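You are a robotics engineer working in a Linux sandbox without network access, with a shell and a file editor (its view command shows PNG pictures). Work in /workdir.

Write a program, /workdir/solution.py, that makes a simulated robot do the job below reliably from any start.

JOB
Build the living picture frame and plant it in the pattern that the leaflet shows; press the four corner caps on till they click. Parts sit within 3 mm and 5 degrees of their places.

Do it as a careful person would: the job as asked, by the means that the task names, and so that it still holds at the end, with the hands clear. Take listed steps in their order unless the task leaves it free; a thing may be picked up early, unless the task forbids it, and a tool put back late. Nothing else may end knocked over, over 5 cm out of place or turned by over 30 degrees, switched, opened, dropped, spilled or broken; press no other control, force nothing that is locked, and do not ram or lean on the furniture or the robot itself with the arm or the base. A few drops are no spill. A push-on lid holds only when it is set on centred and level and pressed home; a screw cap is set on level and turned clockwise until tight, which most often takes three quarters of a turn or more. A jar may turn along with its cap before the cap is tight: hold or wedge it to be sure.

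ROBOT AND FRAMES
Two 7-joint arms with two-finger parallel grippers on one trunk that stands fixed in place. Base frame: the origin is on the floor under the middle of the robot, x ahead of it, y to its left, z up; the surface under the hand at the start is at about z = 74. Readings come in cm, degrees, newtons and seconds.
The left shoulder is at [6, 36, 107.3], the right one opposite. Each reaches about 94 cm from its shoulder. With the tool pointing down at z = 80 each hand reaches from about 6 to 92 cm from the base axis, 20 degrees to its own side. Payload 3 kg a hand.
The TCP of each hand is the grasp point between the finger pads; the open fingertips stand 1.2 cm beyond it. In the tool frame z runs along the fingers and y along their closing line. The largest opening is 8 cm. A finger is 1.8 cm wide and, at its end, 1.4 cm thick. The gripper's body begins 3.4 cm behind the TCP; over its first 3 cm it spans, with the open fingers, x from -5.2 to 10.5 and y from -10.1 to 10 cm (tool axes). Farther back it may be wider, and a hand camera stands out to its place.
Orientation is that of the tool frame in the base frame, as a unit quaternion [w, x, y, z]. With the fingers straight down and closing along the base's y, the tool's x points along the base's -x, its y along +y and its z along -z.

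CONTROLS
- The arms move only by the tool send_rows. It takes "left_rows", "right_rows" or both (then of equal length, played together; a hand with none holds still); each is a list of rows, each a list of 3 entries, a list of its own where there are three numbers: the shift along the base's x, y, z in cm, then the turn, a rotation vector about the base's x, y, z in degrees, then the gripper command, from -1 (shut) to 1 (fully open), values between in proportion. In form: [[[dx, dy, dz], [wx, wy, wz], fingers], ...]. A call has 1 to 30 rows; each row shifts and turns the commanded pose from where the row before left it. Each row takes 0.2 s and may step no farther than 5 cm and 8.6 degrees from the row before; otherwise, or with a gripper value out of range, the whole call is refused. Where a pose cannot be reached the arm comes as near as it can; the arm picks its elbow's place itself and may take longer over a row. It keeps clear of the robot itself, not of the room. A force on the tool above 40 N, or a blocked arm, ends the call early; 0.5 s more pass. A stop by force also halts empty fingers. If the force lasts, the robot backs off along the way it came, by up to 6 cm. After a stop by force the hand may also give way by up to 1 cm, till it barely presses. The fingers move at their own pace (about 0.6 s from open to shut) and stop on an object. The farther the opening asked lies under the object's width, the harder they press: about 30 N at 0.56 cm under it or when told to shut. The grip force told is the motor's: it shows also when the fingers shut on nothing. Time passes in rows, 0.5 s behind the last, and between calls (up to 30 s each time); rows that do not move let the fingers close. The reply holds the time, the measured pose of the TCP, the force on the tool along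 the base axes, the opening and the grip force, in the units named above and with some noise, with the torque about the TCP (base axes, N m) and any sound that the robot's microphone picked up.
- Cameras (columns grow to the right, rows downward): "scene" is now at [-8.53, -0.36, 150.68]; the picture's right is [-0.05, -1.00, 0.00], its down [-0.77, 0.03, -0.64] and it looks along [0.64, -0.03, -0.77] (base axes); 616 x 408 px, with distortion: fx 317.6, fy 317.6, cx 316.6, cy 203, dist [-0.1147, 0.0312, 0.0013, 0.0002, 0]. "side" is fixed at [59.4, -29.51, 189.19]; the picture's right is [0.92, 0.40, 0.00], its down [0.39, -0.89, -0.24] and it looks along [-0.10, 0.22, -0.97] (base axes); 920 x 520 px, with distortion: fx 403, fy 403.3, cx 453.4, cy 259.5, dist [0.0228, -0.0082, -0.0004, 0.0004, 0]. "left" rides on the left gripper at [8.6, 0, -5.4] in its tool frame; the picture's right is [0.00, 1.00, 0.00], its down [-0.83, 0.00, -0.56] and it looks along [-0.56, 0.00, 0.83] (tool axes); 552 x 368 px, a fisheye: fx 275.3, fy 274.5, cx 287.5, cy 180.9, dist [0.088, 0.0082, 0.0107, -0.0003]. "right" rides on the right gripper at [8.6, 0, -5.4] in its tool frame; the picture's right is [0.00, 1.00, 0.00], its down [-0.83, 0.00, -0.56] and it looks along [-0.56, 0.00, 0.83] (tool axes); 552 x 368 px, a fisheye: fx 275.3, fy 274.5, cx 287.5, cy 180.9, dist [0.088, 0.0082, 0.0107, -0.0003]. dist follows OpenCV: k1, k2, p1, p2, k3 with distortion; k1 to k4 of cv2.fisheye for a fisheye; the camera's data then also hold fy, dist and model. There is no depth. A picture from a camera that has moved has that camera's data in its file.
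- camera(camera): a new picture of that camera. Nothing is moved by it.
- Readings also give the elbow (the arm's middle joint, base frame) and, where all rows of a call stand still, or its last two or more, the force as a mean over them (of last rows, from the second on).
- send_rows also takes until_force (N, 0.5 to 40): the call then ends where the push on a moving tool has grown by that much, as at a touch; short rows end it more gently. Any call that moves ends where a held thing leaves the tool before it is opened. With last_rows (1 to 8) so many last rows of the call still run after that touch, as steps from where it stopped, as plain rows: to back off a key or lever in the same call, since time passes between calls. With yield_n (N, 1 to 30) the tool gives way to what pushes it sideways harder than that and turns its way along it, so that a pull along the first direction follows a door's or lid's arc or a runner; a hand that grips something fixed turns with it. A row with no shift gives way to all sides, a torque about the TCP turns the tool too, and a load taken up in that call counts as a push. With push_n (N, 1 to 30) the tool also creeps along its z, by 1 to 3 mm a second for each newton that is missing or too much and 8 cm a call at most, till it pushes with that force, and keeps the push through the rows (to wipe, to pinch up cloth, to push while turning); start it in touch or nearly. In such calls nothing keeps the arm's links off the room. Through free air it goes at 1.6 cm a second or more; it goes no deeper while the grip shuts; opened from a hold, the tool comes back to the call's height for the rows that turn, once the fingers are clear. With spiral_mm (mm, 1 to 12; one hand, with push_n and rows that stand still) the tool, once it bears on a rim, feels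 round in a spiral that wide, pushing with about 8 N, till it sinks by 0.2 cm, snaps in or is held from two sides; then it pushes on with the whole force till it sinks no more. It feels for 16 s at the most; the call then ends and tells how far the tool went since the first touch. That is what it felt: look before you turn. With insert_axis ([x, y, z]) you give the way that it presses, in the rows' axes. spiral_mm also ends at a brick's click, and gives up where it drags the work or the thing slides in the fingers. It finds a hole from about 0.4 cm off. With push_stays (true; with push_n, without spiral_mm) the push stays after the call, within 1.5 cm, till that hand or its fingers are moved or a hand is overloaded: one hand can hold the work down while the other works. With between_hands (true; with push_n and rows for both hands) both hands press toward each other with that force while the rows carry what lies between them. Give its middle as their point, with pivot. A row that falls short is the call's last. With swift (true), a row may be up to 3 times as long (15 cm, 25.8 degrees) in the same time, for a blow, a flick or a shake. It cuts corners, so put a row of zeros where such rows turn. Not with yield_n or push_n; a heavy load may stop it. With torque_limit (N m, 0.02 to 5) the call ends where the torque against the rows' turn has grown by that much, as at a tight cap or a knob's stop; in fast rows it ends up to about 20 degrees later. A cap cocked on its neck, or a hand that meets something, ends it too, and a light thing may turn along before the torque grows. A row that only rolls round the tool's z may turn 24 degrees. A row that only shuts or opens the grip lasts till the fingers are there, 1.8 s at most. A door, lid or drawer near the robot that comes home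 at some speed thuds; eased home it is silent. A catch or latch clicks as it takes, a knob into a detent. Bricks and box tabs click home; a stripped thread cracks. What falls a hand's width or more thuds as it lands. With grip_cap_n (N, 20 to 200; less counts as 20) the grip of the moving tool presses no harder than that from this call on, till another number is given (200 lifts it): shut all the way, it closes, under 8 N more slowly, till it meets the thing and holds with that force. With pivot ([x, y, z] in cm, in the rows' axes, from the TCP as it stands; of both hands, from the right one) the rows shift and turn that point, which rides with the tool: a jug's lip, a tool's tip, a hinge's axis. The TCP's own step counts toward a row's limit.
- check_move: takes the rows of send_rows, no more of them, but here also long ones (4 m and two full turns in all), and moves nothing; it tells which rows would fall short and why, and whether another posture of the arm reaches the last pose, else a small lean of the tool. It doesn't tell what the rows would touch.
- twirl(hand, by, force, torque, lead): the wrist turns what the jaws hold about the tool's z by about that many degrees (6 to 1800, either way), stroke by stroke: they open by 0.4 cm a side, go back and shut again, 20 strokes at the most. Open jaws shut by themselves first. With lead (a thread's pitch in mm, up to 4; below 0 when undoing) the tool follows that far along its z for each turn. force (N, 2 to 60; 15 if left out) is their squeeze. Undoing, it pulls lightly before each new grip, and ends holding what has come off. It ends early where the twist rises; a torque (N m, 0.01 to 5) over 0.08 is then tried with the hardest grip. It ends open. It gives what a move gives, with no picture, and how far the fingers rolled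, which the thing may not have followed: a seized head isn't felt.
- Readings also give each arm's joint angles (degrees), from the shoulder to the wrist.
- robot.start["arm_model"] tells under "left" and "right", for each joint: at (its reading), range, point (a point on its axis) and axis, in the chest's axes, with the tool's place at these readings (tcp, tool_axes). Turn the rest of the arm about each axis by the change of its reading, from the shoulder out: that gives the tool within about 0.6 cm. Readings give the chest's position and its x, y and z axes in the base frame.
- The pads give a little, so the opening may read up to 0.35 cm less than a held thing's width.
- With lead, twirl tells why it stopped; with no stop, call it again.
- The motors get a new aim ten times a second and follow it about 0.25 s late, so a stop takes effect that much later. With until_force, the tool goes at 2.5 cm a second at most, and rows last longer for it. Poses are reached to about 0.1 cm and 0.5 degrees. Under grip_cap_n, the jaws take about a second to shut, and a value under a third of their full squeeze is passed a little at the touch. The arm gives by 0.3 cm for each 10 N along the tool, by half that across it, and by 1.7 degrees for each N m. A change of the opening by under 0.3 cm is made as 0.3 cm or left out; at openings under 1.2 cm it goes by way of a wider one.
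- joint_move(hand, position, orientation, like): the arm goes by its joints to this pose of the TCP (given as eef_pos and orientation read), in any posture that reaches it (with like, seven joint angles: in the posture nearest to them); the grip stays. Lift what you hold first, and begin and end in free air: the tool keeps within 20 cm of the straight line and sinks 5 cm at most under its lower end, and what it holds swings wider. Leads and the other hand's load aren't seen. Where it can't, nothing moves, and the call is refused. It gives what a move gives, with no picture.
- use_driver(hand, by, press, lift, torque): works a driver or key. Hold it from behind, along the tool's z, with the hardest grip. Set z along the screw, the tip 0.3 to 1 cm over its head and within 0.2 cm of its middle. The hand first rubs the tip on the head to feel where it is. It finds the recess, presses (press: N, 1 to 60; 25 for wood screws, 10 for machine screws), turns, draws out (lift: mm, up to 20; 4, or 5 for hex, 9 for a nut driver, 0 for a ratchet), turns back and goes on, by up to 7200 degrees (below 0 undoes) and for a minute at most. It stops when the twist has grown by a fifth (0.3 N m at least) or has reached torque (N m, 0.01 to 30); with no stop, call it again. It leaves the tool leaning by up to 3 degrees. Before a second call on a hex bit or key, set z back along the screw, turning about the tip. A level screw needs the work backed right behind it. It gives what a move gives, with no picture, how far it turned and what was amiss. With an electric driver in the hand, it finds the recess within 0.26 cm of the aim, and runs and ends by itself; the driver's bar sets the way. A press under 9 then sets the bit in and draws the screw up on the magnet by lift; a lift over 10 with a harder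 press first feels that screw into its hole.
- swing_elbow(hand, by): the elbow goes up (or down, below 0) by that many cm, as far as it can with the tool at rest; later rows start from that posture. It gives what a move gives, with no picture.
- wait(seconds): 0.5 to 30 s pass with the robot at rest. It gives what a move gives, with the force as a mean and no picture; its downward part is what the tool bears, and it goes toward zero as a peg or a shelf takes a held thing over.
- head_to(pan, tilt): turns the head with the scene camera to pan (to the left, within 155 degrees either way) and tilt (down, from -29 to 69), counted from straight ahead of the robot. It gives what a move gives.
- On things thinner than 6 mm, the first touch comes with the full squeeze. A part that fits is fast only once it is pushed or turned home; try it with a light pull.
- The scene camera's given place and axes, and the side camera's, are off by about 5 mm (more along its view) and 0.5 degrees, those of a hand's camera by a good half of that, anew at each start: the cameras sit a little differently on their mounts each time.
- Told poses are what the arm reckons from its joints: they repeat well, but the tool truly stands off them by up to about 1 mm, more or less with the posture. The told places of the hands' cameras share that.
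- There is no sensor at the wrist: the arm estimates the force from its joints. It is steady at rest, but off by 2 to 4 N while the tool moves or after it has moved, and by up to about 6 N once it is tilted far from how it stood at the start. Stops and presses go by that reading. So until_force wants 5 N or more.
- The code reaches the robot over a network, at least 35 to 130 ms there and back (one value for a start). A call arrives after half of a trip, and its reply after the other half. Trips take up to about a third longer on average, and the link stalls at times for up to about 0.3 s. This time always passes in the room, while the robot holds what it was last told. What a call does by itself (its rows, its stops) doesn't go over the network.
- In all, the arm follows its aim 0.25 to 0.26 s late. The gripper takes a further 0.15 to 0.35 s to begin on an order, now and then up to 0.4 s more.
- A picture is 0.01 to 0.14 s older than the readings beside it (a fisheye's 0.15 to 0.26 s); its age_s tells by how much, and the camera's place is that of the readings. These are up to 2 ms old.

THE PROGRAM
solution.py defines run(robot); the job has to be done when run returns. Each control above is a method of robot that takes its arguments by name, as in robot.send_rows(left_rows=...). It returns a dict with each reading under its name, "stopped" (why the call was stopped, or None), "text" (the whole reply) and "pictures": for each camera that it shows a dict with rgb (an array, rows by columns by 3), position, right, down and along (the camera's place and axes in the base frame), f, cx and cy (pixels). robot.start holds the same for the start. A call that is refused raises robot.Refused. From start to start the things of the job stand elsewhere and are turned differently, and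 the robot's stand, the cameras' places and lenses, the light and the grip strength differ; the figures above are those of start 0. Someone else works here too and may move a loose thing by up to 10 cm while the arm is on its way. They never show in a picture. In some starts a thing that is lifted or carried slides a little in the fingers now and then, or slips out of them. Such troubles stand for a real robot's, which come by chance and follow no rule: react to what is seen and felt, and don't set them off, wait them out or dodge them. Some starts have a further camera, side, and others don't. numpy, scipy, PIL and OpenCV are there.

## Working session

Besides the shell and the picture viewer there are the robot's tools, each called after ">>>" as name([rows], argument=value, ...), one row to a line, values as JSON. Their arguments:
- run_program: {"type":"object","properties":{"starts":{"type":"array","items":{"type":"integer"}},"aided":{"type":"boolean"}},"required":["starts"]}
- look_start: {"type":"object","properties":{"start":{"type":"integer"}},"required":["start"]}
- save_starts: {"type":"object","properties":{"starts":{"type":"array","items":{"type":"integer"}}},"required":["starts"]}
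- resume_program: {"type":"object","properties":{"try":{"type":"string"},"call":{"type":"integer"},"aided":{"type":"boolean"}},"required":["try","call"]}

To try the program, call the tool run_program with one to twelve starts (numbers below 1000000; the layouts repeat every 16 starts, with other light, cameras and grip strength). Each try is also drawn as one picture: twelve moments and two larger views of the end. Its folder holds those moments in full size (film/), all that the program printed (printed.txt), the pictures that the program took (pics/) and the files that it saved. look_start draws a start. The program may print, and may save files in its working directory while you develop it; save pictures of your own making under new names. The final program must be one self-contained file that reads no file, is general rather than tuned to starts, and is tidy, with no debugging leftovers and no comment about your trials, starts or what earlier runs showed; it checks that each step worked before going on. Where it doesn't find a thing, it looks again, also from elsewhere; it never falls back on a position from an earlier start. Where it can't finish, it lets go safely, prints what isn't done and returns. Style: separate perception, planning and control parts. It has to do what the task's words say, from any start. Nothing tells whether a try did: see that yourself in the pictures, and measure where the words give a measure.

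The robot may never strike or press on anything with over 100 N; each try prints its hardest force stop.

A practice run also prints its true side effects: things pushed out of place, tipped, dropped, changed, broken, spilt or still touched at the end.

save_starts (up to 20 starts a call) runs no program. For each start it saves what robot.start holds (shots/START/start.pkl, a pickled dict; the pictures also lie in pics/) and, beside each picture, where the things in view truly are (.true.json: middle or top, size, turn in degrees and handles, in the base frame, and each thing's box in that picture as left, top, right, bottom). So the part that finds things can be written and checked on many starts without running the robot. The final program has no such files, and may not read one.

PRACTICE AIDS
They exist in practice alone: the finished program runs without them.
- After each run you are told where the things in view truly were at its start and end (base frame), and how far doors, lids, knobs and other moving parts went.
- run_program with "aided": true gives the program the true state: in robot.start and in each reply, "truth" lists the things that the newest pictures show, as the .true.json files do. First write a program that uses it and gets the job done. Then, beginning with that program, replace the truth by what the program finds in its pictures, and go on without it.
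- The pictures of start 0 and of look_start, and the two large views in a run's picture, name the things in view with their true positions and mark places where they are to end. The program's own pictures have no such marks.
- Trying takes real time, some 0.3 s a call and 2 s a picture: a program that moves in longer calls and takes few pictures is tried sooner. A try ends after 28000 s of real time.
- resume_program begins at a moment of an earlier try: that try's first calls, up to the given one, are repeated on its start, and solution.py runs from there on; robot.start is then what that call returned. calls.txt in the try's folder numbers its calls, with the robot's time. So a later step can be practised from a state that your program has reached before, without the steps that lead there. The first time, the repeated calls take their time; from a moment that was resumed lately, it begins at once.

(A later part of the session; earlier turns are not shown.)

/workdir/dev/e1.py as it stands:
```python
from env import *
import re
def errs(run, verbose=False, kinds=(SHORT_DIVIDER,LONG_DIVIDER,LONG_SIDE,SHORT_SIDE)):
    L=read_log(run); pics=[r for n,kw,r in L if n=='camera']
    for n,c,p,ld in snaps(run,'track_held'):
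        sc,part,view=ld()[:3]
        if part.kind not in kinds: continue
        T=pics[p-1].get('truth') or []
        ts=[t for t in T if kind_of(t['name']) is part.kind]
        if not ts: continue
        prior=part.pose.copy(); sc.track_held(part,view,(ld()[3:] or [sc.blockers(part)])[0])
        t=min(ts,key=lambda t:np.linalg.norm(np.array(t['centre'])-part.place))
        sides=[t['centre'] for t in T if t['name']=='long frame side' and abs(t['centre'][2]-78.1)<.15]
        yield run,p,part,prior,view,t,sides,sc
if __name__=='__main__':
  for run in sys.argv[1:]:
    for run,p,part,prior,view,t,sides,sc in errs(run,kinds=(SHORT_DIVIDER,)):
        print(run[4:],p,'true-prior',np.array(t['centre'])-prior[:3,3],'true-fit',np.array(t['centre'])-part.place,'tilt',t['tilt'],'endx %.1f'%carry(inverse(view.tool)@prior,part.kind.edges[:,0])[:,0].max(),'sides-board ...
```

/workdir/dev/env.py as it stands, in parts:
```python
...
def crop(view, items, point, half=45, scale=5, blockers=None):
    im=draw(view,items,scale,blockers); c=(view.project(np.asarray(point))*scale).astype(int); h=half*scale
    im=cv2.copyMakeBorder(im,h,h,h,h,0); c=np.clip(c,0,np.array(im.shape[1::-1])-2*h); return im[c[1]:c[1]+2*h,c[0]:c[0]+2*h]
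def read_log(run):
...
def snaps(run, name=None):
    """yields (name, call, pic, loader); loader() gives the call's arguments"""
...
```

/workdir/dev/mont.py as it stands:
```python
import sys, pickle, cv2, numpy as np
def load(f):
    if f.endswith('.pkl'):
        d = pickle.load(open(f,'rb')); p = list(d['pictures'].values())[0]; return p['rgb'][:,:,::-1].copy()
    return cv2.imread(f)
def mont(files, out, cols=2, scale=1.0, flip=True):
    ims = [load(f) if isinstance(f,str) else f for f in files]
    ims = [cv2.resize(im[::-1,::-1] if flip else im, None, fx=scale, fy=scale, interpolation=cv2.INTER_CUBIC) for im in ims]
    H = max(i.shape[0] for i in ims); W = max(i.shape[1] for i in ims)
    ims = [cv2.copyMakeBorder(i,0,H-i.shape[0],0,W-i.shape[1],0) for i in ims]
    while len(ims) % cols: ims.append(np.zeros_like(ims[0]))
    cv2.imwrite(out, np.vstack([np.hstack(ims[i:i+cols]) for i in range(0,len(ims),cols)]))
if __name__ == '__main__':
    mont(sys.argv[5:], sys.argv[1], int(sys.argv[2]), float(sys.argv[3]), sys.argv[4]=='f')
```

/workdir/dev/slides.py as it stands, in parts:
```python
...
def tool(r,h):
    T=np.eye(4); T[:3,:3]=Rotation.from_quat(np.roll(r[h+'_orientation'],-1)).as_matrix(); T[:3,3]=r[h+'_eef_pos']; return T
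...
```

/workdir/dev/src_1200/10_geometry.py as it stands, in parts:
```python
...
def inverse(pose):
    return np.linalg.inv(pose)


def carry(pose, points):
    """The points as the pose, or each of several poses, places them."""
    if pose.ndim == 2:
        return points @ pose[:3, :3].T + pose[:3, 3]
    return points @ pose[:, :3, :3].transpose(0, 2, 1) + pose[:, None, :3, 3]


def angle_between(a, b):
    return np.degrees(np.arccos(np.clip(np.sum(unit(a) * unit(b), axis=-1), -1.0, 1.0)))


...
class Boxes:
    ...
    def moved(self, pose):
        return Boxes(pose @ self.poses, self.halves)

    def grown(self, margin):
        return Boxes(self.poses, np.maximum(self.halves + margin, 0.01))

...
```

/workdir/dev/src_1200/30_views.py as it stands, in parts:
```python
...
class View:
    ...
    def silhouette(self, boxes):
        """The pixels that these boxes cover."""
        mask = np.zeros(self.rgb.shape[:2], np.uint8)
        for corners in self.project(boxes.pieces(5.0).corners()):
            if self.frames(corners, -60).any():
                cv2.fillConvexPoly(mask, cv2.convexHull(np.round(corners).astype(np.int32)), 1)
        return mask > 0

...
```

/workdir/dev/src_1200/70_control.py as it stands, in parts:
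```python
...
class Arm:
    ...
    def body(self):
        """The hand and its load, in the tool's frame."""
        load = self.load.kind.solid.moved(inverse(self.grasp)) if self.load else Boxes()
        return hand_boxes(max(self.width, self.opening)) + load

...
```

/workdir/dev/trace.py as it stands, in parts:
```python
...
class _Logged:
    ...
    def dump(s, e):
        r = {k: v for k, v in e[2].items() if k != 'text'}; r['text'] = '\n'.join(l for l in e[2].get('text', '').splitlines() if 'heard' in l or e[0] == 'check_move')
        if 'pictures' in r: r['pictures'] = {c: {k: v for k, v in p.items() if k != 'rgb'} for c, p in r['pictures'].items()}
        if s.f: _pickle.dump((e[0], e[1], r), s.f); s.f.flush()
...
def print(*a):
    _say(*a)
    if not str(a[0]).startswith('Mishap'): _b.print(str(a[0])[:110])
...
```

```bash
cd /workdir; cat src/30_views.py src/35_fit.py; cat dev/p9.py
```

```text
# ======================================================================
# Perception: pictures
# ======================================================================


# A colour is the log of red over green, of blue over green, and of green, each less that of the mat.
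# Per material: its mean, and its spread towards grey, round grey and in brightness.
GREY = np.array([0.23, 0.10])
MATERIALS = {
    "mat": ((0.0, 0.0, 0.0), (0.045, 0.035, 0.5)),
    "table": ((0.275, 0.04, 0.55), (0.04, 0.025, 0.45)),
    "grey": ((0.22, 0.10, -0.3), (0.04, 0.04, 1.0)),
    "red": ((0.66, -0.22, -0.5), (0.08, 0.045, 0.55)),
    "pale": ((0.465, -0.235, 0.15), (0.06, 0.035, 0.45)),
    "soil": ((0.43, -0.11, -0.85), (0.06, 0.045, 0.5)),
    "brass": ((0.40, -0.80, -0.6), (0.25, 0.09, 0.8)),
    "gold": ((0.36, -0.42, 0.05), (0.12, 0.04, 0.35)),
    "green": ((-0.01, -0.19, -0.2), (0.09, 0.04, 0.35)),
    "blue": ((0.15, 0.13, 0.0), (0.06, 0.035, 0.35)),
    "purple": ((0.43, 0.32, -0.35), (0.06, 0.04, 0.4)),
}
PLANTS = ("gold", "green", "blue", "purple")
BACKGROUND = ("mat", "table", "grey")


def colour_of(rgb):
    logs = np.log(rgb + 1.0)
    return np.stack([logs[..., 0] - logs[..., 1], logs[..., 2] - logs[..., 1], logs[..., 1]], axis=-1)


def likelihood(colours, burnt, material):
    """Where red, or red and green, are burnt out, they may in truth be as bright as the material would have them."""
    mean, spread = MATERIALS[material]
    offsets = colours - np.float32(mean)
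    offsets[burnt[..., 0] & (offsets[..., 0] < 0), 0] = 0
    offsets[burnt[..., 1] & (offsets[..., 1] > 0), 1] = 0
    a, b = unit(mean[:2] - GREY)
    sheen = 0.25 * np.linalg.norm(mean[:2] - GREY)  # the brighter a surface looks, the greyer
    axes = np.array([(a, -b, 0), (b, a, 0), (sheen, 0, 1)]) / spread
    squares = np.square(offsets @ axes.astype(np.float32)).sum(-1)
    return (1 + squares / 8) ** -5.5 / np.float32(np.prod(spread))


class Eye:
    """What is known of one camera: how it really sits on its mount, and how it renders the mat's colour."""

    def __init__(self):
        self.correction = np.eye(4)
        self.mat_colour = np.zeros(3)


class View:
    """One picture. For a hand's camera it also keeps the tool's pose and the fingers' opening."""

    def __init__(self, picture, eye, tool_place=None, opening=8.0):
        self.rgb = np.asarray(picture["rgb"])
        self.eye = eye
        self.focal = np.array([picture["f"], picture.get("fy", picture["f"])], float)
        self.centre = np.array([picture["cx"], picture["cy"]], float)
        self.distortion = np.r_[picture.get("dist", ()), np.zeros(5)][:5]
        self.fisheye = picture.get("model") == "fisheye"
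        axes = Rotation.from_matrix(np.array([picture[name] for name in ("right", "down", "along")]).T).as_matrix()
        self.told = make_pose(axes, picture["position"])
        self.tool, self.cover = None, Boxes()
        if tool_place is not None:
            self.tool = make_pose((self.told @ inverse(CAMERA_MOUNT))[:3, :3], tool_place)
            self.told = self.tool @ CAMERA_MOUNT
            self.cover = (fingers(opening + 0.45).grown(0.15) + PALM.grown(0.3)).moved(self.tool)

    @property
    def pose(self):
        return self.told @ self.eye.correction

    def lens(self, points):
        """Pixels of points that are given in the camera's frame."""
        k = self.distortion
        if self.fisheye:
            radius = np.hypot(points[..., 0], points[..., 1]) + 1e-9
            angle = np.minimum(np.arctan2(radius, points[..., 2]), 1.6)
            square = angle * angle
            scale = angle * (1 + square * (k[0] + square * (k[1] + square * (k[2] + square * k[3])))) / radius
            return points[..., :2] * scale[..., None] * self.focal + self.centre
        x, y = np.moveaxis(points[..., :2] / np.maximum(points[..., 2:], 1e-3), -1, 0)
        square = np.minimum(x * x + y * y, 2.0)
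        scale = 1 + square * (k[0] + square * (k[1] + square * k[4]))
        bent = (x * scale + 2 * k[2] * x * y + k[3] * (square + 2 * x * x),
                y * scale + k[2] * (square + 2 * y * y) + 2 * k[3] * x * y)
        return np.stack(bent, axis=-1) * self.focal + self.centre

    def project(self, points):
        return self.lens(carry(inverse(self.pose), points))

    def frames(self, pixels, border=2):
        return ((pixels >= border) & (pixels <= np.array(self.rgb.shape[1::-1]) - 1 - border)).all(-1)

    def shows(self, points, blockers=Boxes()):
        return self.frames(self.project(points)) & ~(self.cover + blockers).hide(self.pose[:3, 3], points)

    def silhouette(self, boxes):
        """The pixels that these boxes cover."""
        mask = np.zeros(self.rgb.shape[:2], np.uint8)
        for corners in self.project(boxes.pieces(5.0).corners()):
            if self.frames(corners, -60).any():
                cv2.fillConvexPoly(mask, cv2.convexHull(np.round(corners).astype(np.int32)), 1)
        return mask > 0

    @cached_property
    def unobstructed(self):
        return ~self.silhouette(self.cover)

    def smooth(self, sigma):
        return cv2.GaussianBlur(self.rgb.astype(np.float32), (0, 0), sigma)

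    @cached_property
    def sharp(self):
        return self.smooth(0.7)

    def colours(self):
        return colour_of(self.smooth(0.9)) - self.eye.mat_colour.astype(np.float32)

    @cached_property
    def shares(self):
        colours, bright = self.colours(), self.smooth(0.9) > (247, 245, 225)
        burnt = bright[..., :2] & ~bright[..., 2:]
        odds = np.array([likelihood(colours, burnt, material) for material in MATERIALS])
        return dict(zip(MATERIALS, np.uint8(255 * odds / odds.sum(0))))

    def material(self, *names):
        """For each pixel, the chance that it shows one of these materials."""
        return sum(self.shares[name].astype(np.float32) for name in names) / 255

    @cached_property
    def grain(self):
        """How steep a change in brightness the picture's noise alone makes."""
        return float(np.median(np.linalg.norm(np.diff(self.sharp[::4], axis=1), axis=2)))


def sample(image, pixels):
    """The image's values at these pixels, of any shape."""
    flat = pixels.reshape(-1, 2).astype(np.float32)
    padded = np.zeros((-(-len(flat) // 1024) * 1024 or 1024, 2), np.float32)
    padded[:len(flat)] = np.clip(flat, -1e4, 1e4)
    values = cv2.remap(image, padded.reshape(-1, 1024, 2), None, cv2.INTER_LINEAR, borderMode=cv2.BORDER_REPLICATE)
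    return values.reshape(len(padded), -1)[:len(flat)].reshape(pixels.shape[:-1] + image.shape[2:])


def plane_grid(pose, half_x, half_y, step):
    """Points of the pose's x-y plane; rows run along x and columns along y."""
    x, y = np.meshgrid(np.arange(-half_x, half_x + 1e-6, step), np.arange(-half_y, half_y + 1e-6, step), indexing="ij")
    return carry(pose, np.stack([x, y, np.zeros_like(x)], axis=-1))
# ======================================================================
# Perception: fitting a model to the edges in pictures
# ======================================================================

EDGE_NOISE = 1.5                                             # pixels
POSTURE_NOISE = np.array([0.03, 0.03, 0.03, 0.06, 0.06, 0.06])   # of a camera's told pose
MOUNT_NOISE = np.array([0.3, 0.3, 0.7, 0.35, 0.35, 0.35])
SEARCH_STEP = 0.5                                            # pixels


class Trace:
    """The edges of a model that one view should show, and where that view has them."""

    def __init__(self, kind, pose, view, blockers):
        points, directions, first, second = kind.edges.transpose(1, 0, 2)
        eye = carry(inverse(pose), view.pose[:3, 3])
        rays = unit(points - eye)
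        facing = np.stack([-(first * rays).sum(1), -(second * rays).sum(1)])
        outline = (facing.max(0) > 0) & (facing.min(0) <= 0)
        bend = (first * second).sum(1)
        marking = (bend > 0.999) & (facing.min(0) > 0.25)
        crease = (bend < 0.75) & (facing.min(0) > 0.18)
        across = unit(np.cross(directions, rays))
        across *= np.where((across * (first + second)).sum(1) < 0, -1, 1)[:, None]
        points = points + kind.rounding * (np.where(outline[:, None], across, unit(first + second))
                                           - (first + second) / (1 + bend)[:, None]) * ~marking[:, None]
        keep = np.flatnonzero(outline | marking | crease)
        own = (kind.core + kind.crown.grown(0.15)).moved(pose)
        keep = keep[view.shows(carry(pose, points[keep]), blockers + own)]
        self.kind, self.view, self.points = kind, view, points[keep]
        self.outline, self.crosswise = outline[keep], np.abs(directions[keep, 0]) < 0.7
        grazing = (bend < 0.5) & (facing.max(0) < 0.18)
        self.trust = np.select([outline & grazing, crease], [0.25, 0.5], 1.0)[keep]
        self.pixels = view.project(carry(pose, self.points))
        along = unit(view.project(carry(pose, self.points + 0.01 * directions[keep])) - self.pixels)
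        outward = view.project(carry(pose, self.points + 0.01 * across[keep])) - self.pixels
        self.normals = along[:, ::-1] * (1, -1)
        self.normals *= np.where((self.normals * outward).sum(1) < 0, -1, 1)[:, None]
        self.offsets = self.weights = np.zeros(len(keep))

    def profiles(self, image, offsets):
        along = self.normals[:, ::-1] * (1, -1)
        lines = self.pixels[:, None] + offsets[:, None] * self.normals[:, None]
        return sum(sample(image, lines + side * along[:, None]) for side in (-1.0, 0.0, 1.0)) / 3

    def take_peaks(self, strength, offsets, reach):
        """Keeps the strongest peak of each line, nearer ones preferred."""
        inner = strength[:, 1:-1]
        peaks = (inner >= strength[:, :-2]) & (inner > strength[:, 2:])
        merit = peaks * inner * np.exp(-0.5 * (offsets[1:-1] / (0.7 * reach)) ** 2)
        rows, best = np.arange(len(merit)), merit.argmax(1) + 1
        left, top, right = (strength[rows, best + side] for side in (-1, 0, 1))
        between = np.clip(0.5 * (left - right) / np.minimum(left - 2 * top + right, -1e-9), -1, 1)
        self.offsets = offsets[best] + between * (offsets[1] - offsets[0])
        return np.where(merit.max(1) > 0, top, 0.0)

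    def find_edges(self, reach):
        """Looks along each normal for a step in colour."""
        offsets = np.arange(-reach - 1.5, reach + 1.6, SEARCH_STEP)
        colours = self.profiles(self.view.sharp, offsets)
        steps = colours[:, 2:] - colours[:, :-2]
        grey = steps.mean(2, keepdims=True)
        strength = np.linalg.norm(grey + 2.0 * (steps - grey), axis=2)
        top = self.take_peaks(strength, offsets[1:-1], reach)
        floor = 1.5 * self.view.grain + 0.8
        self.weights = np.clip(top / floor - 1, 0, 1) * self.trust

    def find_borders(self, reach):
        """Looks along each outline's normal for the place where the part's material ends."""
        offsets = np.arange(-reach - 4.0, reach + 4.1, 1.0)
        share = self.profiles(self.view.material(*self.kind.materials), offsets)
        kernel = np.array([[1, 1, 1, 0, -1, -1, -1]], np.float32) / 3
        strength = cv2.filter2D(share, -1, kernel)[:, 3:-3] if len(share) else share[:, 3:-3]
        self.weights = np.clip(2 * self.take_peaks(strength, offsets[3:-3], reach) - 0.4, 0, 1) * self.outline

    def linearise(self, pose, pivot, camera):
        """Misfits in pixels, and how they change with small motions about the pivot and of the camera."""
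        points = carry(inverse(camera) @ pose, self.points)
        pixels = self.view.lens(points + np.array([np.zeros(3), X, Y, Z])[:, None] * 1e-3)
        slope = ((pixels[1:] - pixels[0]) * self.normals).sum(2).T / 1e-3
        misfit = ((pixels[0] - self.pixels) * self.normals).sum(1) - self.offsets
        own = slope @ camera[:3, :3].T @ pivot[:3, :3]
        arms = carry(inverse(pivot) @ pose, self.points)
        return misfit, np.c_[own, np.radians(np.cross(arms, own))], -np.c_[slope, np.radians(np.cross(points, slope))]

    def matches(self, tolerance):
        """For each point, whether an edge lies within about so many pixels of it."""
        self.find_edges(2.5)
        return self.weights / self.trust * np.exp(-0.5 * (self.offsets / tolerance) ** 2)

    def votes(self):
        """For each point of the outline: whether an edge lies there, the material's share inside and outside,
        and whether the point belongs to an end of the part."""
        shares = self.profiles(self.view.material(*self.kind.materials), np.array([-3.0, 3.0]))
        return np.c_[self.matches(1.2), shares, self.crosswise][self.outline]


def fit_pose(kind, guess, views, spread, borders=(), edges=(3.0, 1.5), blockers=Boxes(), pivot=None, calibrate=False):
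    """Refines a pose, first on the material's borders and then on edges, within the reaches given in pixels.

    The spread tells how far the guess may be off along and about the pivot's axes, which are the base
    frame's unless told otherwise. With calibrate, the mount of the views' camera is corrected as well.
    """
    pivot = shift(guess[:3, 3]) if pivot is None else pivot
    eye, pose, offset = views[0].eye, guess, inverse(pivot) @ guess
    noise = np.r_[spread, MOUNT_NOISE if calibrate else np.full(6, 1e-4), np.tile(POSTURE_NOISE, len(views))]
    state = np.zeros(len(noise))
    if calibrate:
        state[6:12] = np.r_[eye.correction[:3, 3], rotation_vector(eye.correction)]
    for finder, reach in [(Trace.find_borders, r) for r in borders] + [(Trace.find_edges, r) for r in edges]:
        traces = [Trace(kind, pose, view, blockers) for view in views]
        for trace in traces:
            finder(trace, reach)
        for tolerance in (reach, 0.6 * reach, 0.4 * reach):
            normal, pull = np.diag(noise ** -2.0), -state / noise ** 2
            for index, trace in enumerate(traces):
                own = np.arange(6) + 12 + 6 * index
                misfit, by_model, by_camera = trace.linearise(pose, pivot, trace.view.pose @ small_motion(state[own]))
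                weights = trace.weights / (1 + (misfit / tolerance) ** 2) ** 2 / EDGE_NOISE ** 2
                rows, columns = np.c_[by_model, by_camera, by_camera], np.r_[:12, own]
                normal[np.ix_(columns, columns)] += rows.T @ (rows * weights[:, None])
                pull[columns] -= rows.T @ (weights * misfit)
            step = np.linalg.solve(normal, pull)
            state += step
            pivot = pivot @ small_motion(step[:6])
            pose = pivot @ offset
            if calibrate:
                eye.correction = small_motion(state[6:12])
    return pose


def support(kind, pose, views, blockers=Boxes()):
    """How well outline and colour bear a part out, from 0 to 1. Little outline in view counts as little support.

    A slat's long edges fit anywhere along it, so its ends have to fit as well.
    """
    edge, inside, outside, ends = np.concatenate([Trace(kind, pose, view, blockers).votes() for view in views]).T
    votes, count = edge * (0.7 + 0.3 * inside), max(len(edge), 15)
    by_edges = votes.sum() / count
    if kind.is_slat and ends.sum() > 5:
        by_edges = min(by_edges, 0.4 * by_edges + 0.6 * votes @ ends / ends.sum() + 0.1)
    by_colour = (edge * np.maximum(inside, 0.3) + inside * (1 - outside)).sum() / (2 * count)
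    return float(by_edges + by_colour) / 2


def agreement(kind, pose, views, blockers):
    """For a part that is expected there: the share of its edges, along and across it, that the pictures show."""
    traces = [Trace(kind, pose, view, blockers) for view in views]
    found, crosswise = np.concatenate([np.c_[trace.matches(2.0), trace.crosswise] for trace in traces]).T
    share = found.sum() / max(len(found), 15, 0.04 * len(kind.edges))
    groups = [group for group in (found[crosswise > 0], found[crosswise == 0]) if len(group) > 5]
    return float(min([share] + [(share + group.mean()) / 2 + 0.05 for group in groups]))


def filling(kind, pose, views, blockers):
    """How much of what lies just inside a part's outline looks like its material."""
    inside = np.concatenate([Trace(kind, pose, view, blockers).votes()[:, 1] for view in views])
    return float(inside.sum() / max(len(inside), 5))
from p2 import *
C=cases(['022','023','027','028'],(PLUG,)); rows=[]
for run,p,sc,part,view,bl,t in C:
    prior=part.pose; b=bl.grown(-.05).near(part.place,15)
    pads = view.tool @ shift(0, 0, 0.3) @ turn(Y, np.degrees(np.arctan2(-view.tool[2, 0], -view.tool[2, 2])))
    stay=fit_pose(PLUG,prior,[view],(.1,.03,.07,.6,.6,.44),(),(5,3,2),b,pads)
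    sc.track_held(part,view,bl); f=part.pose
    d=six(inverse(pads)@f@inverse(prior)@pads)
    tl=lambda q:angle_between(q[:3,2],Z)
    rows.append((run[4:],p,angle_between(view.tool[:3,2],-Z),t['tilt'],tl(prior),tl(stay),tl(f),agreement(PLUG,stay,[view],b),agreement(PLUG,f,[view],b),d))
pickle.dump(rows,open('/tmp/p9.pkl','wb'))
for r in rows:
    if max(r[3],r[6])>1.5: print(*r[:2],'tool %.0f true %d prior %.1f stay %.1f free %.1f  ag %.2f %.2f'%r[2:9],r[9])
for lo,hi in ((0,5),(5,15),(15,50)):
    D=np.array([r[9] for r in rows if lo<=r[2]<hi and r[3]<=1 and r[4]<1]); print(lo,len(D),D.mean(0),D.std(0))
```

```bash
cd /workdir/dev; cat p2.py; cat > q1.py <<'E'
from env import *
import collections
rows=[]
for run in sorted(glob.glob('/workdir/runs/031_*')):
    run=os.path.basename(run); log=read_log(run)
    cams=[r for n,kw,r in log if n=='camera']
    for n,c,p,ld in snaps(run,'shot'):
        sc,part,view,tag=ld()
        tr=cams[p-1]['truth']
        things=tr['things'] if isinstance(tr,dict) else tr
        pl=[t for t in things if 'plug' in t['name']]
        if not pl: print(run,p,tag,'none'); continue
        t=min(pl,key=lambda t:np.linalg.norm(np.array(t['centre'])-part.place))
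        loc=carry(inverse(view.tool),np.array(t['centre'],float))
        if tag=='ref': ref=loc; print(); print(run[4:],p,'lean %.0f'%angle_between(view.tool[:3,2],-Z),end=' ')
        print('|',tag,t['tilt'],(loc-ref).round(1),end=' ')
E
python3 q1.py > /tmp/q1.txt; wc -l /tmp/q1.txt; grep -vE 'ref 0 [^|]*\| lifted 0 [^|]*\| hover 0 [^|]*\| low 0' /tmp/q1.txt | cut -c1-200
```

```text
from e1 import *
import env
def cases(prefixes,kinds):
    out=[]
    for run in sorted(os.path.basename(r) for a in prefixes for r in glob.glob(f'/workdir/runs/{a}*')):
        L=read_log(run); pics=[r for n,kw,r in L if n=='camera']
        for n,c,p,ld in snaps(run,'track_held'):
            a=ld(); sc,part,view=a[:3]
            if part.kind not in kinds or len(a)<4: continue
            ts=[t for t in pics[p-1].get('truth') or [] if kind_of(t['name']) is part.kind]
            out.append((run,p,sc,part,view,a[3],min(ts,key=lambda t:np.linalg.norm(np.array(t['centre'])-part.place),default=None)))
    return out
def plug_model(profile,bevel=True):
    e=[outline_edges([rounded_square(half, 0.6, z) for half, z in profile], 0.3)]
    h,z=profile[2]
    if bevel:
        for a in range(0,360,90):
            T=turn(Z,a); e.append(marking_edges(carry(T,np.array([(h,-1.6,z),(h,1.6,z)])),T[:3,0],.6))
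    return np.concatenate(e)
if __name__=='__main__':
  C=cases(['022','023','027'],(PLUG,)); print(len(C))
  for name,bevel,spread,reach in (('now',0,(.1,.03,.05,.44,1,.44),(4,3,2)),('roll',0,(.1,.03,.05,3,2,.44),(8,5,3,2)),('bevel',1,(.1,.03,.05,3,2,.44),(8,5,3,2)),('bevel2',1,(.1,.03,.1,3,3,1),(6,4,3,2))):
    PLUG.edges=plug_model(PLUG_PROFILE,bevel); E=[]
    for run,p,sc,part,view,bl,t in C:
        bl=bl.grown(-.05).near(part.place,15); it=inverse(view.tool)@part.pose
        fits=[fit_pose(PLUG,view.tool@turn(X,r)@turn(Y,q)@it,[view],spread,(),reach,bl,view.tool) for r,q in ([(0,0)] if name=='now' else [(0,0),(4,0),(-4,0),(0,4),(0,-4)])]
        sco=[agreement(PLUG,f,[view],bl) for f in fits]; f=fits[np.argmax(sco)]
        true=np.array(t['centre'])-f[:3,2]*(t['size'][2]/2-1.5); E.append([*view.tool[:3,:3].T@(true-f[:3,3]),t['tilt']-angle_between(f[:3,2],Z),max(sco)])
    E=np.array(E); print(name,'mean',E.mean(0),'sd',E.std(0),'max',np.abs(E).max(0),'min agree',np.sort(E[:,4])[:4])
111 /tmp/q1.txt

start107 23 lean 0 | ref 0 [0. 0. 0.] | lifted 0 [-0.  0. -0.] | hover 1 [0.  0.  0.1] | low 0 [ 0.1 -0.   0. ] 
start107 35 lean 0 | ref 0 [0. 0. 0.] | lifted 0 [ 0. -0.  0.] | hover 1 [ 0.  -0.  -0.1] | low 0 [ 0.   0.1 -0.1] 
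start107 59 lean 0 | ref 0 [0. 0. 0.] | lifted 0 [-0.  -0.  -0.1] | hover 0 [ 0. -0. -0.] | low 1 [ 0.1 -0.   0. ] 
start107 71 lean 0 | ref 0 [0. 0. 0.] | lifted 0 [ 0.1 -0.   0. ] | hover 1 [ 0. -0.  0.] | low 0 [ 0.1 -0.1  0. ] 
start107 113 lean 1 | ref 0 [0. 0. 0.] | lifted 0 [ 0.  -0.   0.1] | hover 1 [0.  0.  0.1] | low 0 [ 0.   0.1 -0. ] 
start107 125 lean 0 | ref 0 [0. 0. 0.] | lifted 0 [ 0. -0. -0.] | hover 1 [ 0.1  0.1 -0. ] | low 0 [ 0.1  0.1 -0. ] 
start107 137 lean 0 | ref 0 [0. 0. 0.] | lifted 0 [-0. -0.  0.] | hover 0 [0.  0.  0.1] | low 1 [-0.  -0.   0.1] 
start155 44 lean 0 | ref 0 [0. 0. 0.] | lifted 0 [0. 0. 0.] | hover 1 [ 0.1 -0.1  0. ] | low 0 [-0.  -0.1 -0. ] 
start155 50 lean 10 | ref 0 [0. 0. 0.] 
start155 67 lean 0 | ref 0 [0. 0. 0.] | lifted 0 [ 0. -0.  0.] | hover 1 [ 0. -0. -0.] | low 0 [ 0.  -0.1  0. ] 
start155 79 lean 0 | ref 0 [0. 0. 0.] | lifted 0 [0. 0. 0.] | hover 1 [0. 0. 0.] | low 1 [0.  0.1 0. ] 
start155 85 lean 0 | ref 0 [0. 0. 0.] | lifted 0 [-0.  -0.1  0. ] | hover 1 [ 0.  -0.  -0.1] | low 1 [ 0.  0. -0.] 
start155 91 lean 0 | ref 0 [0. 0. 0.] | lifted 0 [ 0.1 -0.   0. ] 
start155 98 lean 0 | ref 0 [0. 0. 0.] | lifted 0 [-0. -0. -0.] 
start155 111 lean 0 | ref 0 [0. 0. 0.] | lifted 0 [ 0. -0. -0.] | hover 1 [ 0.   0.1 -0. ] | low 0 [-0.  0.  0.] 
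start155 117 lean 10 | ref 0 [0. 0. 0.] | lifted 0 [-0. -0.  0.] | hover 1 [ 0.  -0.1  0. ] | low 0 [ 0.  -0.1 -0. ] 
start155 129 lean 0 | ref 0 [0. 0. 0.] | lifted 0 [ 0.1 -0.   0.1] | hover 1 [-0.   0.   0.1] | low 0 [0. 0. 0.] 
start32 29 lean 1 | ref 0 [0. 0. 0.] | lifted 0 [-0.  -0.1 -0. ] | hover 1 [ 0.  -0.1  0. ] | low 0 [-0.  -0.1 -0. ] 
start32 47 lean 0 | ref 0 [0. 0. 0.] | lifted 0 [ 0.1 -0.   0. ] | hover 1 [ 0.  -0.1 -0. ] | low 1 [ 0. -0. -0.] 
start32 53 lean 0 | ref 0 [0. 0. 0.] | lifted 0 [-0. -0.  0.] | hover 2 [ 0.1 -0.  -0.2] | low 2 [ 0.1 -0.  -0.2] 
start32 59 lean 0 | ref 0 [0. 0. 0.] 
start32 65 lean 0 | ref 0 [0. 0. 0.] | lifted 0 [-0.  0.  0.] | hover 3 [ 0.1 -0.  -0.2] | low 3 [ 0.1  0.  -0.2] 
start32 83 lean 0 | ref 0 [0. 0. 0.] | lifted 0 [ 0.  -0.  -0.1] | hover 1 [-0. -0. -0.] | low 0 [-0.  -0.1 -0. ] 
start32 89 lean 0 | ref 0 [0. 0. 0.] | lifted 0 [-0. -0.  0.] | hover 1 [-0. -0. -0.] | low 0 [-0.  0.  0.] 
start32 107 lean 0 | ref 0 [0. 0. 0.] | lifted 0 [-0.1  0.1  0. ] 
start32 114 lean 1 | ref 0 [0. 0. 0.] | lifted 0 [-0.1  0.   0. ] | hover 1 [-0.1 -0.   0. ] | low 0 [-0.1  0.1  0. ] 
start32 120 lean 0 | ref 0 [0. 0. 0.] | lifted 0 [ 0. -0.  0.] | hover 0 [ 0.  -0.1 -0.1] | low 12 [-0.1  0.  -0.4] 
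start32 126 lean 0 | ref 0 [0. 0. 0.] | lifted 0 [-0.1 -0.  -0. ] | hover 0 [ 0.  -0.1  0. ] | low 1 [ 0.  -0.1  0. ] 
start32 132 lean 1 | ref 0 [0. 0. 0.] | lifted 0 [-0.  0. -0.] | hover 0 [-0.1 -0.1  0. ] | low 1 [-0.  -0.  -0.1] 
start44 23 lean 0 | ref 0 [0. 0. 0.] | lifted 0 [ 0.1 -0.   0. ] | hover 1 [ 0.  -0.1 -0.1] | low 0 [-0.  -0.   0.1] 
start44 29 lean 20 | ref 0 [0. 0. 0.] | lifted 0 [0. 0. 0.] | hover 1 [0.2 0.  0.1] | low 1 [0.2 0.  0.1] 
start44 41 lean 0 | ref 0 [0. 0. 0.] | lifted 0 [-0.  -0.1 -0. ] 
start44 54 lean 10 | ref 0 [0. 0. 0.] | lifted 0 [-0.  -0.1 -0. ] | hover 1 [-0.1  0.  -0. ] | low 0 [0.1 0.  0.1] 
start44 65 lean 0 | ref 0 [0. 0. 0.] | lifted 0 [ 0. -0.  0.] | hover 1 [-0.1 -0.1  0.1] | low 1 [-0.1 -0.1  0.1] 
start44 83 lean 10 | ref 0 [0. 0. 0.] | lifted 0 [-0.  -0.1  0. ] | hover 1 [-0.  -0.   0.1] | low 5 [-0.2 -0.  -0.9] 
start44 107 lean 10 | ref 0 [0. 0. 0.] | lifted 0 [ 0.  -0.  -0.1] | hover 1 [-0.  0. -0.] | low 8 [-0.2 -0.  -1.1] 
start44 113 lean 10 | ref 0 [0. 0. 0.] 
start55 23 lean 1 | ref 0 [0. 0. 0.] | lifted 0 [-0. -0. -0.] | hover 1 [-0. -0.  0.] | low 0 [-0.  0. -0.] 
start55 47 lean 0 | ref 0 [0. 0. 0.] | lifted 0 [-0.  -0.   0.1] | hover 0 [-0. -0.  0.] | low 1 [-0. -0.  0.] 
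start55 59 lean 10 | ref 0 [0. 0. 0.] | lifted 0 [-0.  -0.   0.1] | hover 0 [-0.  0.  0.] | low 1 [-0.  -0.   0.1] 
start55 77 lean 10 | ref 0 [0. 0. 0.] | lifted 0 [0.  0.1 0. ] | hover 0 [-0.1  0.  -0. ] | low 1 [-0.   0.1  0. ] 
start55 89 lean 10 | ref 0 [0. 0. 0.] | lifted 0 [-0.   0.  -0.1] 
start55 102 lean 0 | ref 0 [0. 0. 0.] | lifted 0 [-0.  0.  0.] | hover 0 [ 0. -0. -0.] | low 1 [ 0.  -0.  -0.1] 
start55 114 lean 10 | ref 0 [0. 0. 0.] | lifted 0 [-0. -0.  0.] 
start55 127 lean 0 | ref 0 [0. 0. 0.] | lifted 0 [-0.  0. -0.] | hover 1 [-0. -0.  0.] | low 0 [-0.   0.1 -0. ] 
start55 136 lean 0 | ref 0 [0. 0. 0.] | lifted 0 [-0.  -0.1  0. ] | hover 3 [ 0.   0.  -0.2] | low 3 [-0.  -0.  -0.3] 
start55 142 lean 10 | ref 0 [0. 0. 0.] | lifted 0 [ 0.  -0.1 -0. ] | hover 0 [ 0.  -0.1  0. ] | low 1 [-0. -0.  0.] 
start79 29 lean 10 | ref 0 [0. 0. 0.] | lifted 0 [0. 0. 0.] | hover 0 [ 0. -0. -0.] | low 1 [-0.  0. -0.] 
start79 35 lean 20 | ref 0 [0. 0. 0.] | lifted 0 [-0.   0.1 -0. ] | hover 1 [-0.1  0.1 -0. ] | low 0 [-0.1  0.1 -0. ] 
start79 41 lean 10 | ref 0 [0. 0. 0.] | lifted 0 [-0.1  0.  -0.1] | hover 0 [-0.1  0.1 -0.1] | low 1 [-0.   0.1 -0.1] 
start79 47 lean 20 | ref 0 [0. 0. 0.] | lifted 0 [ 0.  -0.1  0.1] | hover 1 [ 0.   0.  -0.1] | low 0 [0.1 0.  0. ] 
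start79 71 lean 0 | ref 0 [0. 0. 0.] | lifted 0 [-0.  -0.  -0.1] | hover 1 [-0.1 -0.1 -0.1] | low 1 [-0.1  0.  -0. ] 
start79 77 lean 20 | ref 0 [0. 0. 0.] | lifted 0 [ 0.1 -0.   0. ] | hover 1 [-0.   0.1 -0. ] | low 1 [-0.  0.  0.] 
start79 89 lean 10 | ref 0 [0. 0. 0.] | lifted 0 [ 0.  0. -0.] | hover 1 [-0. -0. -0.] | low 0 [-0. -0. -0.] 
start79 107 lean 20 | ref 0 [0. 0. 0.] | lifted 0 [-0.   0.  -0.1] | hover 1 [-0.   0.1  0. ] | low 0 [-0.   0.1 -0. ] 
start79 113 lean 10 | ref 0 [0. 0. 0.] | lifted 0 [0.1 0.  0. ] | hover 1 [-0.   0.1 -0. ] | low 0 [-0.1  0.1 -0. ] 
start79 119 lean 10 | ref 0 [0. 0. 0.] | lifted 0 [ 0.  0. -0.] | hover 1 [ 0.1 -0.  -0. ] | low 1 [-0.  -0.1  0. ] 
```

```bash
cd /workdir/dev; cat > q2.py <<'E'
from env import *
cyc=[]
for run in sorted(glob.glob('/workdir/runs/031_*')):
    run=os.path.basename(run); log=read_log(run)
    cams=[r for n,kw,r in log if n=='camera']
    for n,c,p,ld in snaps(run,'shot'):
        sc,part,view,tag=ld()
        tr=cams[p-1]['truth']
        pl=[t for t in tr if 'plug' in t['name']]
        t=min(pl,key=lambda t:np.linalg.norm(np.array(t['centre'])-part.place))
        if tag=='ref': cyc.append(dict(run=run,p=p))
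        cyc[-1][tag]=(p,t)
pickle.dump(cyc,open('/tmp/cyc.pkl','wb'))
ims=[]
for run,p in (('031_start32',53),('031_start32',65),('031_start55',136),('031_start44',29)):
    for n,c,q,ld in snaps(run,'shot'):
        if p<=q<p+4:
            sc,part,view,tag=ld(); ims.append(crop(view,[],part.place+Z*1.2,75,2))
cv2.imwrite('/tmp/a.png',np.vstack([np.hstack(ims[i:i+4]) for i in range(0,16,4)]))
E
python3 q2.py
```

```text
(no output)
```

View /tmp/a.png

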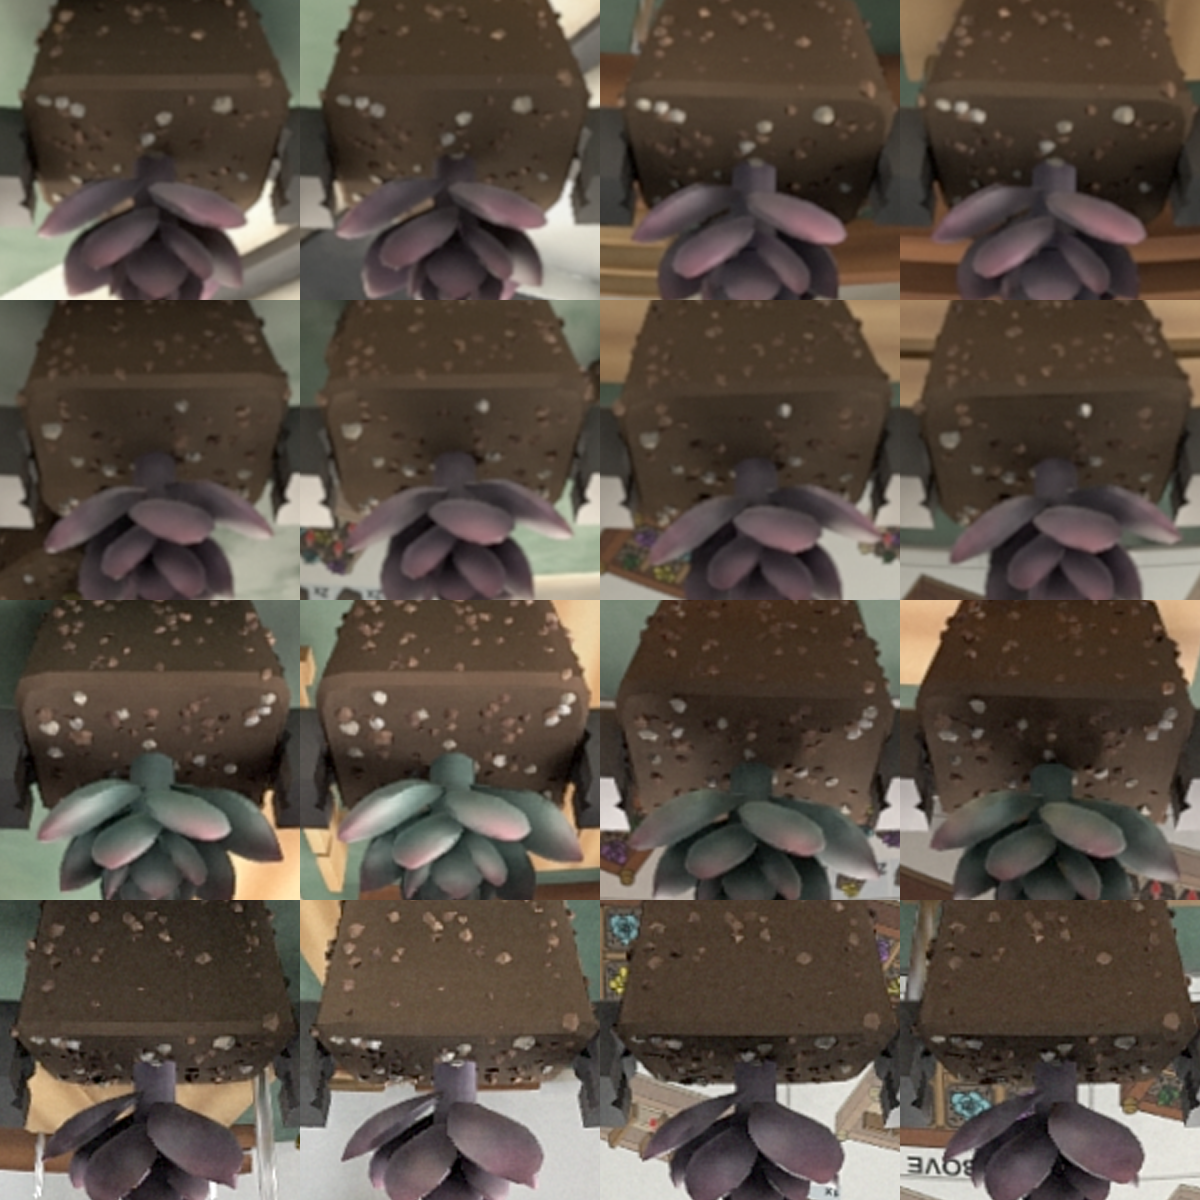

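```bash
cd /workdir/dev; cat > q3.py <<'E'
from env import *
def speckles(view):
    logs=np.log(view.rgb.astype(np.float32).mean(2)+8)
    return cv2.GaussianBlur(logs,(0,0),0.8)-cv2.GaussianBlur(logs,(0,0),3.0)
def drift(part,a,b):
    mask=cv2.erode(np.uint8(a.silhouette(part.kind.body.grown(-0.2).moved(part.pose))&a.unobstructed),np.ones((9,9)))
    A,B=speckles(a),speckles(b)
    pts=cv2.goodFeaturesToTrack(A,40,0.02,6,mask=mask)[:,0].astype(int)
    out=[]
    for x,y in pts:
        if min(x,y)<16 or y>A.shape[0]-17: continue
        m=cv2.matchTemplate(B[y-15:y+16,x-15:x+16],A[y-7:y+8,x-7:x+8],cv2.TM_CCOEFF_NORMED)
        j,i=np.unravel_index(m.argmax(),m.shape); out.append((np.hypot(i-8,j-8),m.max(),m[8,8]))
    out=np.array(out)
    m=mask>0
    cc=np.corrcoef(A[m],B[m])[0,1]
    return len(out),np.median(out[:,0]),(out[:,0]<1.2).mean(),(out[:,0]<.5).mean(),np.median(out[:,1]),np.median(out[:,2]),cc
cyc={(c['run'],c['p']):c for c in pickle.load(open('/tmp/cyc.pkl','rb'))}
rows=[]
for run in sorted({r for r,p in cyc}):
    for n,c,p,ld in snaps(run,'shot'):
        sc,part,view,tag=ld()
        if tag=='ref': ref=(part,view); key=(run,p); continue
        rows.append((run,p,tag,cyc[key][tag][1]['tilt'],*drift(ref[0],ref[1],view)))
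pickle.dump(rows,open('/tmp/q3.pkl','wb'))
rows.sort(key=lambda r:r[7])
for r in rows[:45]: print(*r[:5],np.array(r[5:]))
print(len(rows))
E
python3 q3.py
```

```text
031_start32 55 hover 2 40 [4.24 0.   0.   0.73 0.04 0.1 ]
031_start32 56 low 2 40 [4.24 0.   0.   0.76 0.08 0.1 ]
031_start32 123 low 12 40 [7.34 0.   0.   0.6  0.03 0.01]
031_start44 86 low 5 40 [ 7.04  0.    0.    0.43 -0.    0.03]
031_start44 110 low 8 40 [ 7.62  0.03  0.    0.44 -0.01  0.01]
031_start55 138 hover 3 40 [ 5.    0.05  0.    0.7  -0.12 -0.07]
031_start55 139 low 3 40 [ 4.74  0.05  0.03  0.69 -0.1  -0.05]
031_start32 67 hover 3 40 [3.   0.2  0.05 0.85 0.31 0.21]
031_start32 68 low 3 40 [3.   0.15 0.07 0.83 0.29 0.21]
031_start79 109 hover 1 40 [1.41 0.45 0.15 0.6  0.4  0.32]
031_start79 80 low 1 40 [1.41 0.42 0.2  0.66 0.57 0.43]
031_start79 110 low 0 40 [1.21 0.5  0.2  0.63 0.49 0.31]
031_start79 79 hover 1 40 [1.41 0.47 0.23 0.66 0.6  0.43]
031_start55 104 hover 0 40 [1.   0.65 0.25 0.74 0.65 0.52]
031_start55 31 hover 0 40 [1.   0.68 0.28 0.72 0.66 0.53]
031_start79 49 hover 1 40 [1.   0.8  0.3  0.78 0.73 0.65]
031_start55 105 low 1 40 [1.   0.62 0.33 0.76 0.72 0.58]
031_start55 111 low 0 40 [1.   0.78 0.33 0.76 0.69 0.5 ]
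031_start107 80 low 0 40 [1.   0.65 0.35 0.79 0.72 0.69]
031_start155 114 low 0 40 [1.   0.53 0.35 0.66 0.58 0.54]
031_start55 67 hover 0 40 [1.   0.6  0.35 0.75 0.72 0.49]
031_start32 92 low 0 40 [1.   0.6  0.38 0.81 0.76 0.7 ]
031_start55 110 hover 0 40 [1.   0.65 0.38 0.73 0.68 0.47]
031_start79 50 low 0 40 [1.   0.8  0.38 0.77 0.72 0.66]
031_start55 32 low 0 40 [1.   0.75 0.4  0.71 0.67 0.52]
031_start79 44 low 1 40 [1.   0.7  0.4  0.71 0.66 0.48]
031_start107 43 hover 0 40 [1.   0.85 0.42 0.77 0.75 0.7 ]
031_start107 79 hover 0 40 [1.   0.78 0.42 0.79 0.75 0.7 ]
031_start44 68 low 1 40 [1.   0.6  0.42 0.7  0.58 0.58]
031_start79 43 hover 0 40 [1.   0.8  0.42 0.72 0.69 0.46]
031_start107 121 hover 0 40 [1.   0.88 0.45 0.8  0.75 0.77]
031_start79 86 low 0 40 [1.   0.75 0.45 0.75 0.72 0.67]
031_start155 108 low 0 40 [1.   0.75 0.47 0.71 0.68 0.56]
031_start32 25 hover 0 40 [1.   0.75 0.47 0.81 0.76 0.76]
031_start32 85 hover 1 40 [1.   0.7  0.47 0.79 0.75 0.67]
031_start32 91 hover 1 40 [1.   0.62 0.47 0.81 0.76 0.73]
031_start32 129 low 1 40 [1.   0.65 0.47 0.79 0.7  0.71]
031_start44 31 hover 1 40 [1.   0.8  0.47 0.73 0.69 0.65]
031_start44 32 low 1 40 [1.   0.78 0.47 0.79 0.73 0.66]
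031_start44 67 hover 1 40 [1.   0.6  0.47 0.67 0.63 0.58]
031_start55 68 low 0 40 [1.   0.78 0.47 0.77 0.75 0.58]
031_start107 50 low 0 40 [0.5  0.72 0.5  0.82 0.8  0.76]
031_start107 97 hover 0 40 [0.5  0.85 0.5  0.77 0.76 0.77]
031_start107 115 hover 1 40 [0.5  0.82 0.5  0.78 0.77 0.72]
031_start155 113 hover 1 40 [0.5  0.65 0.5  0.67 0.64 0.55]
312
```

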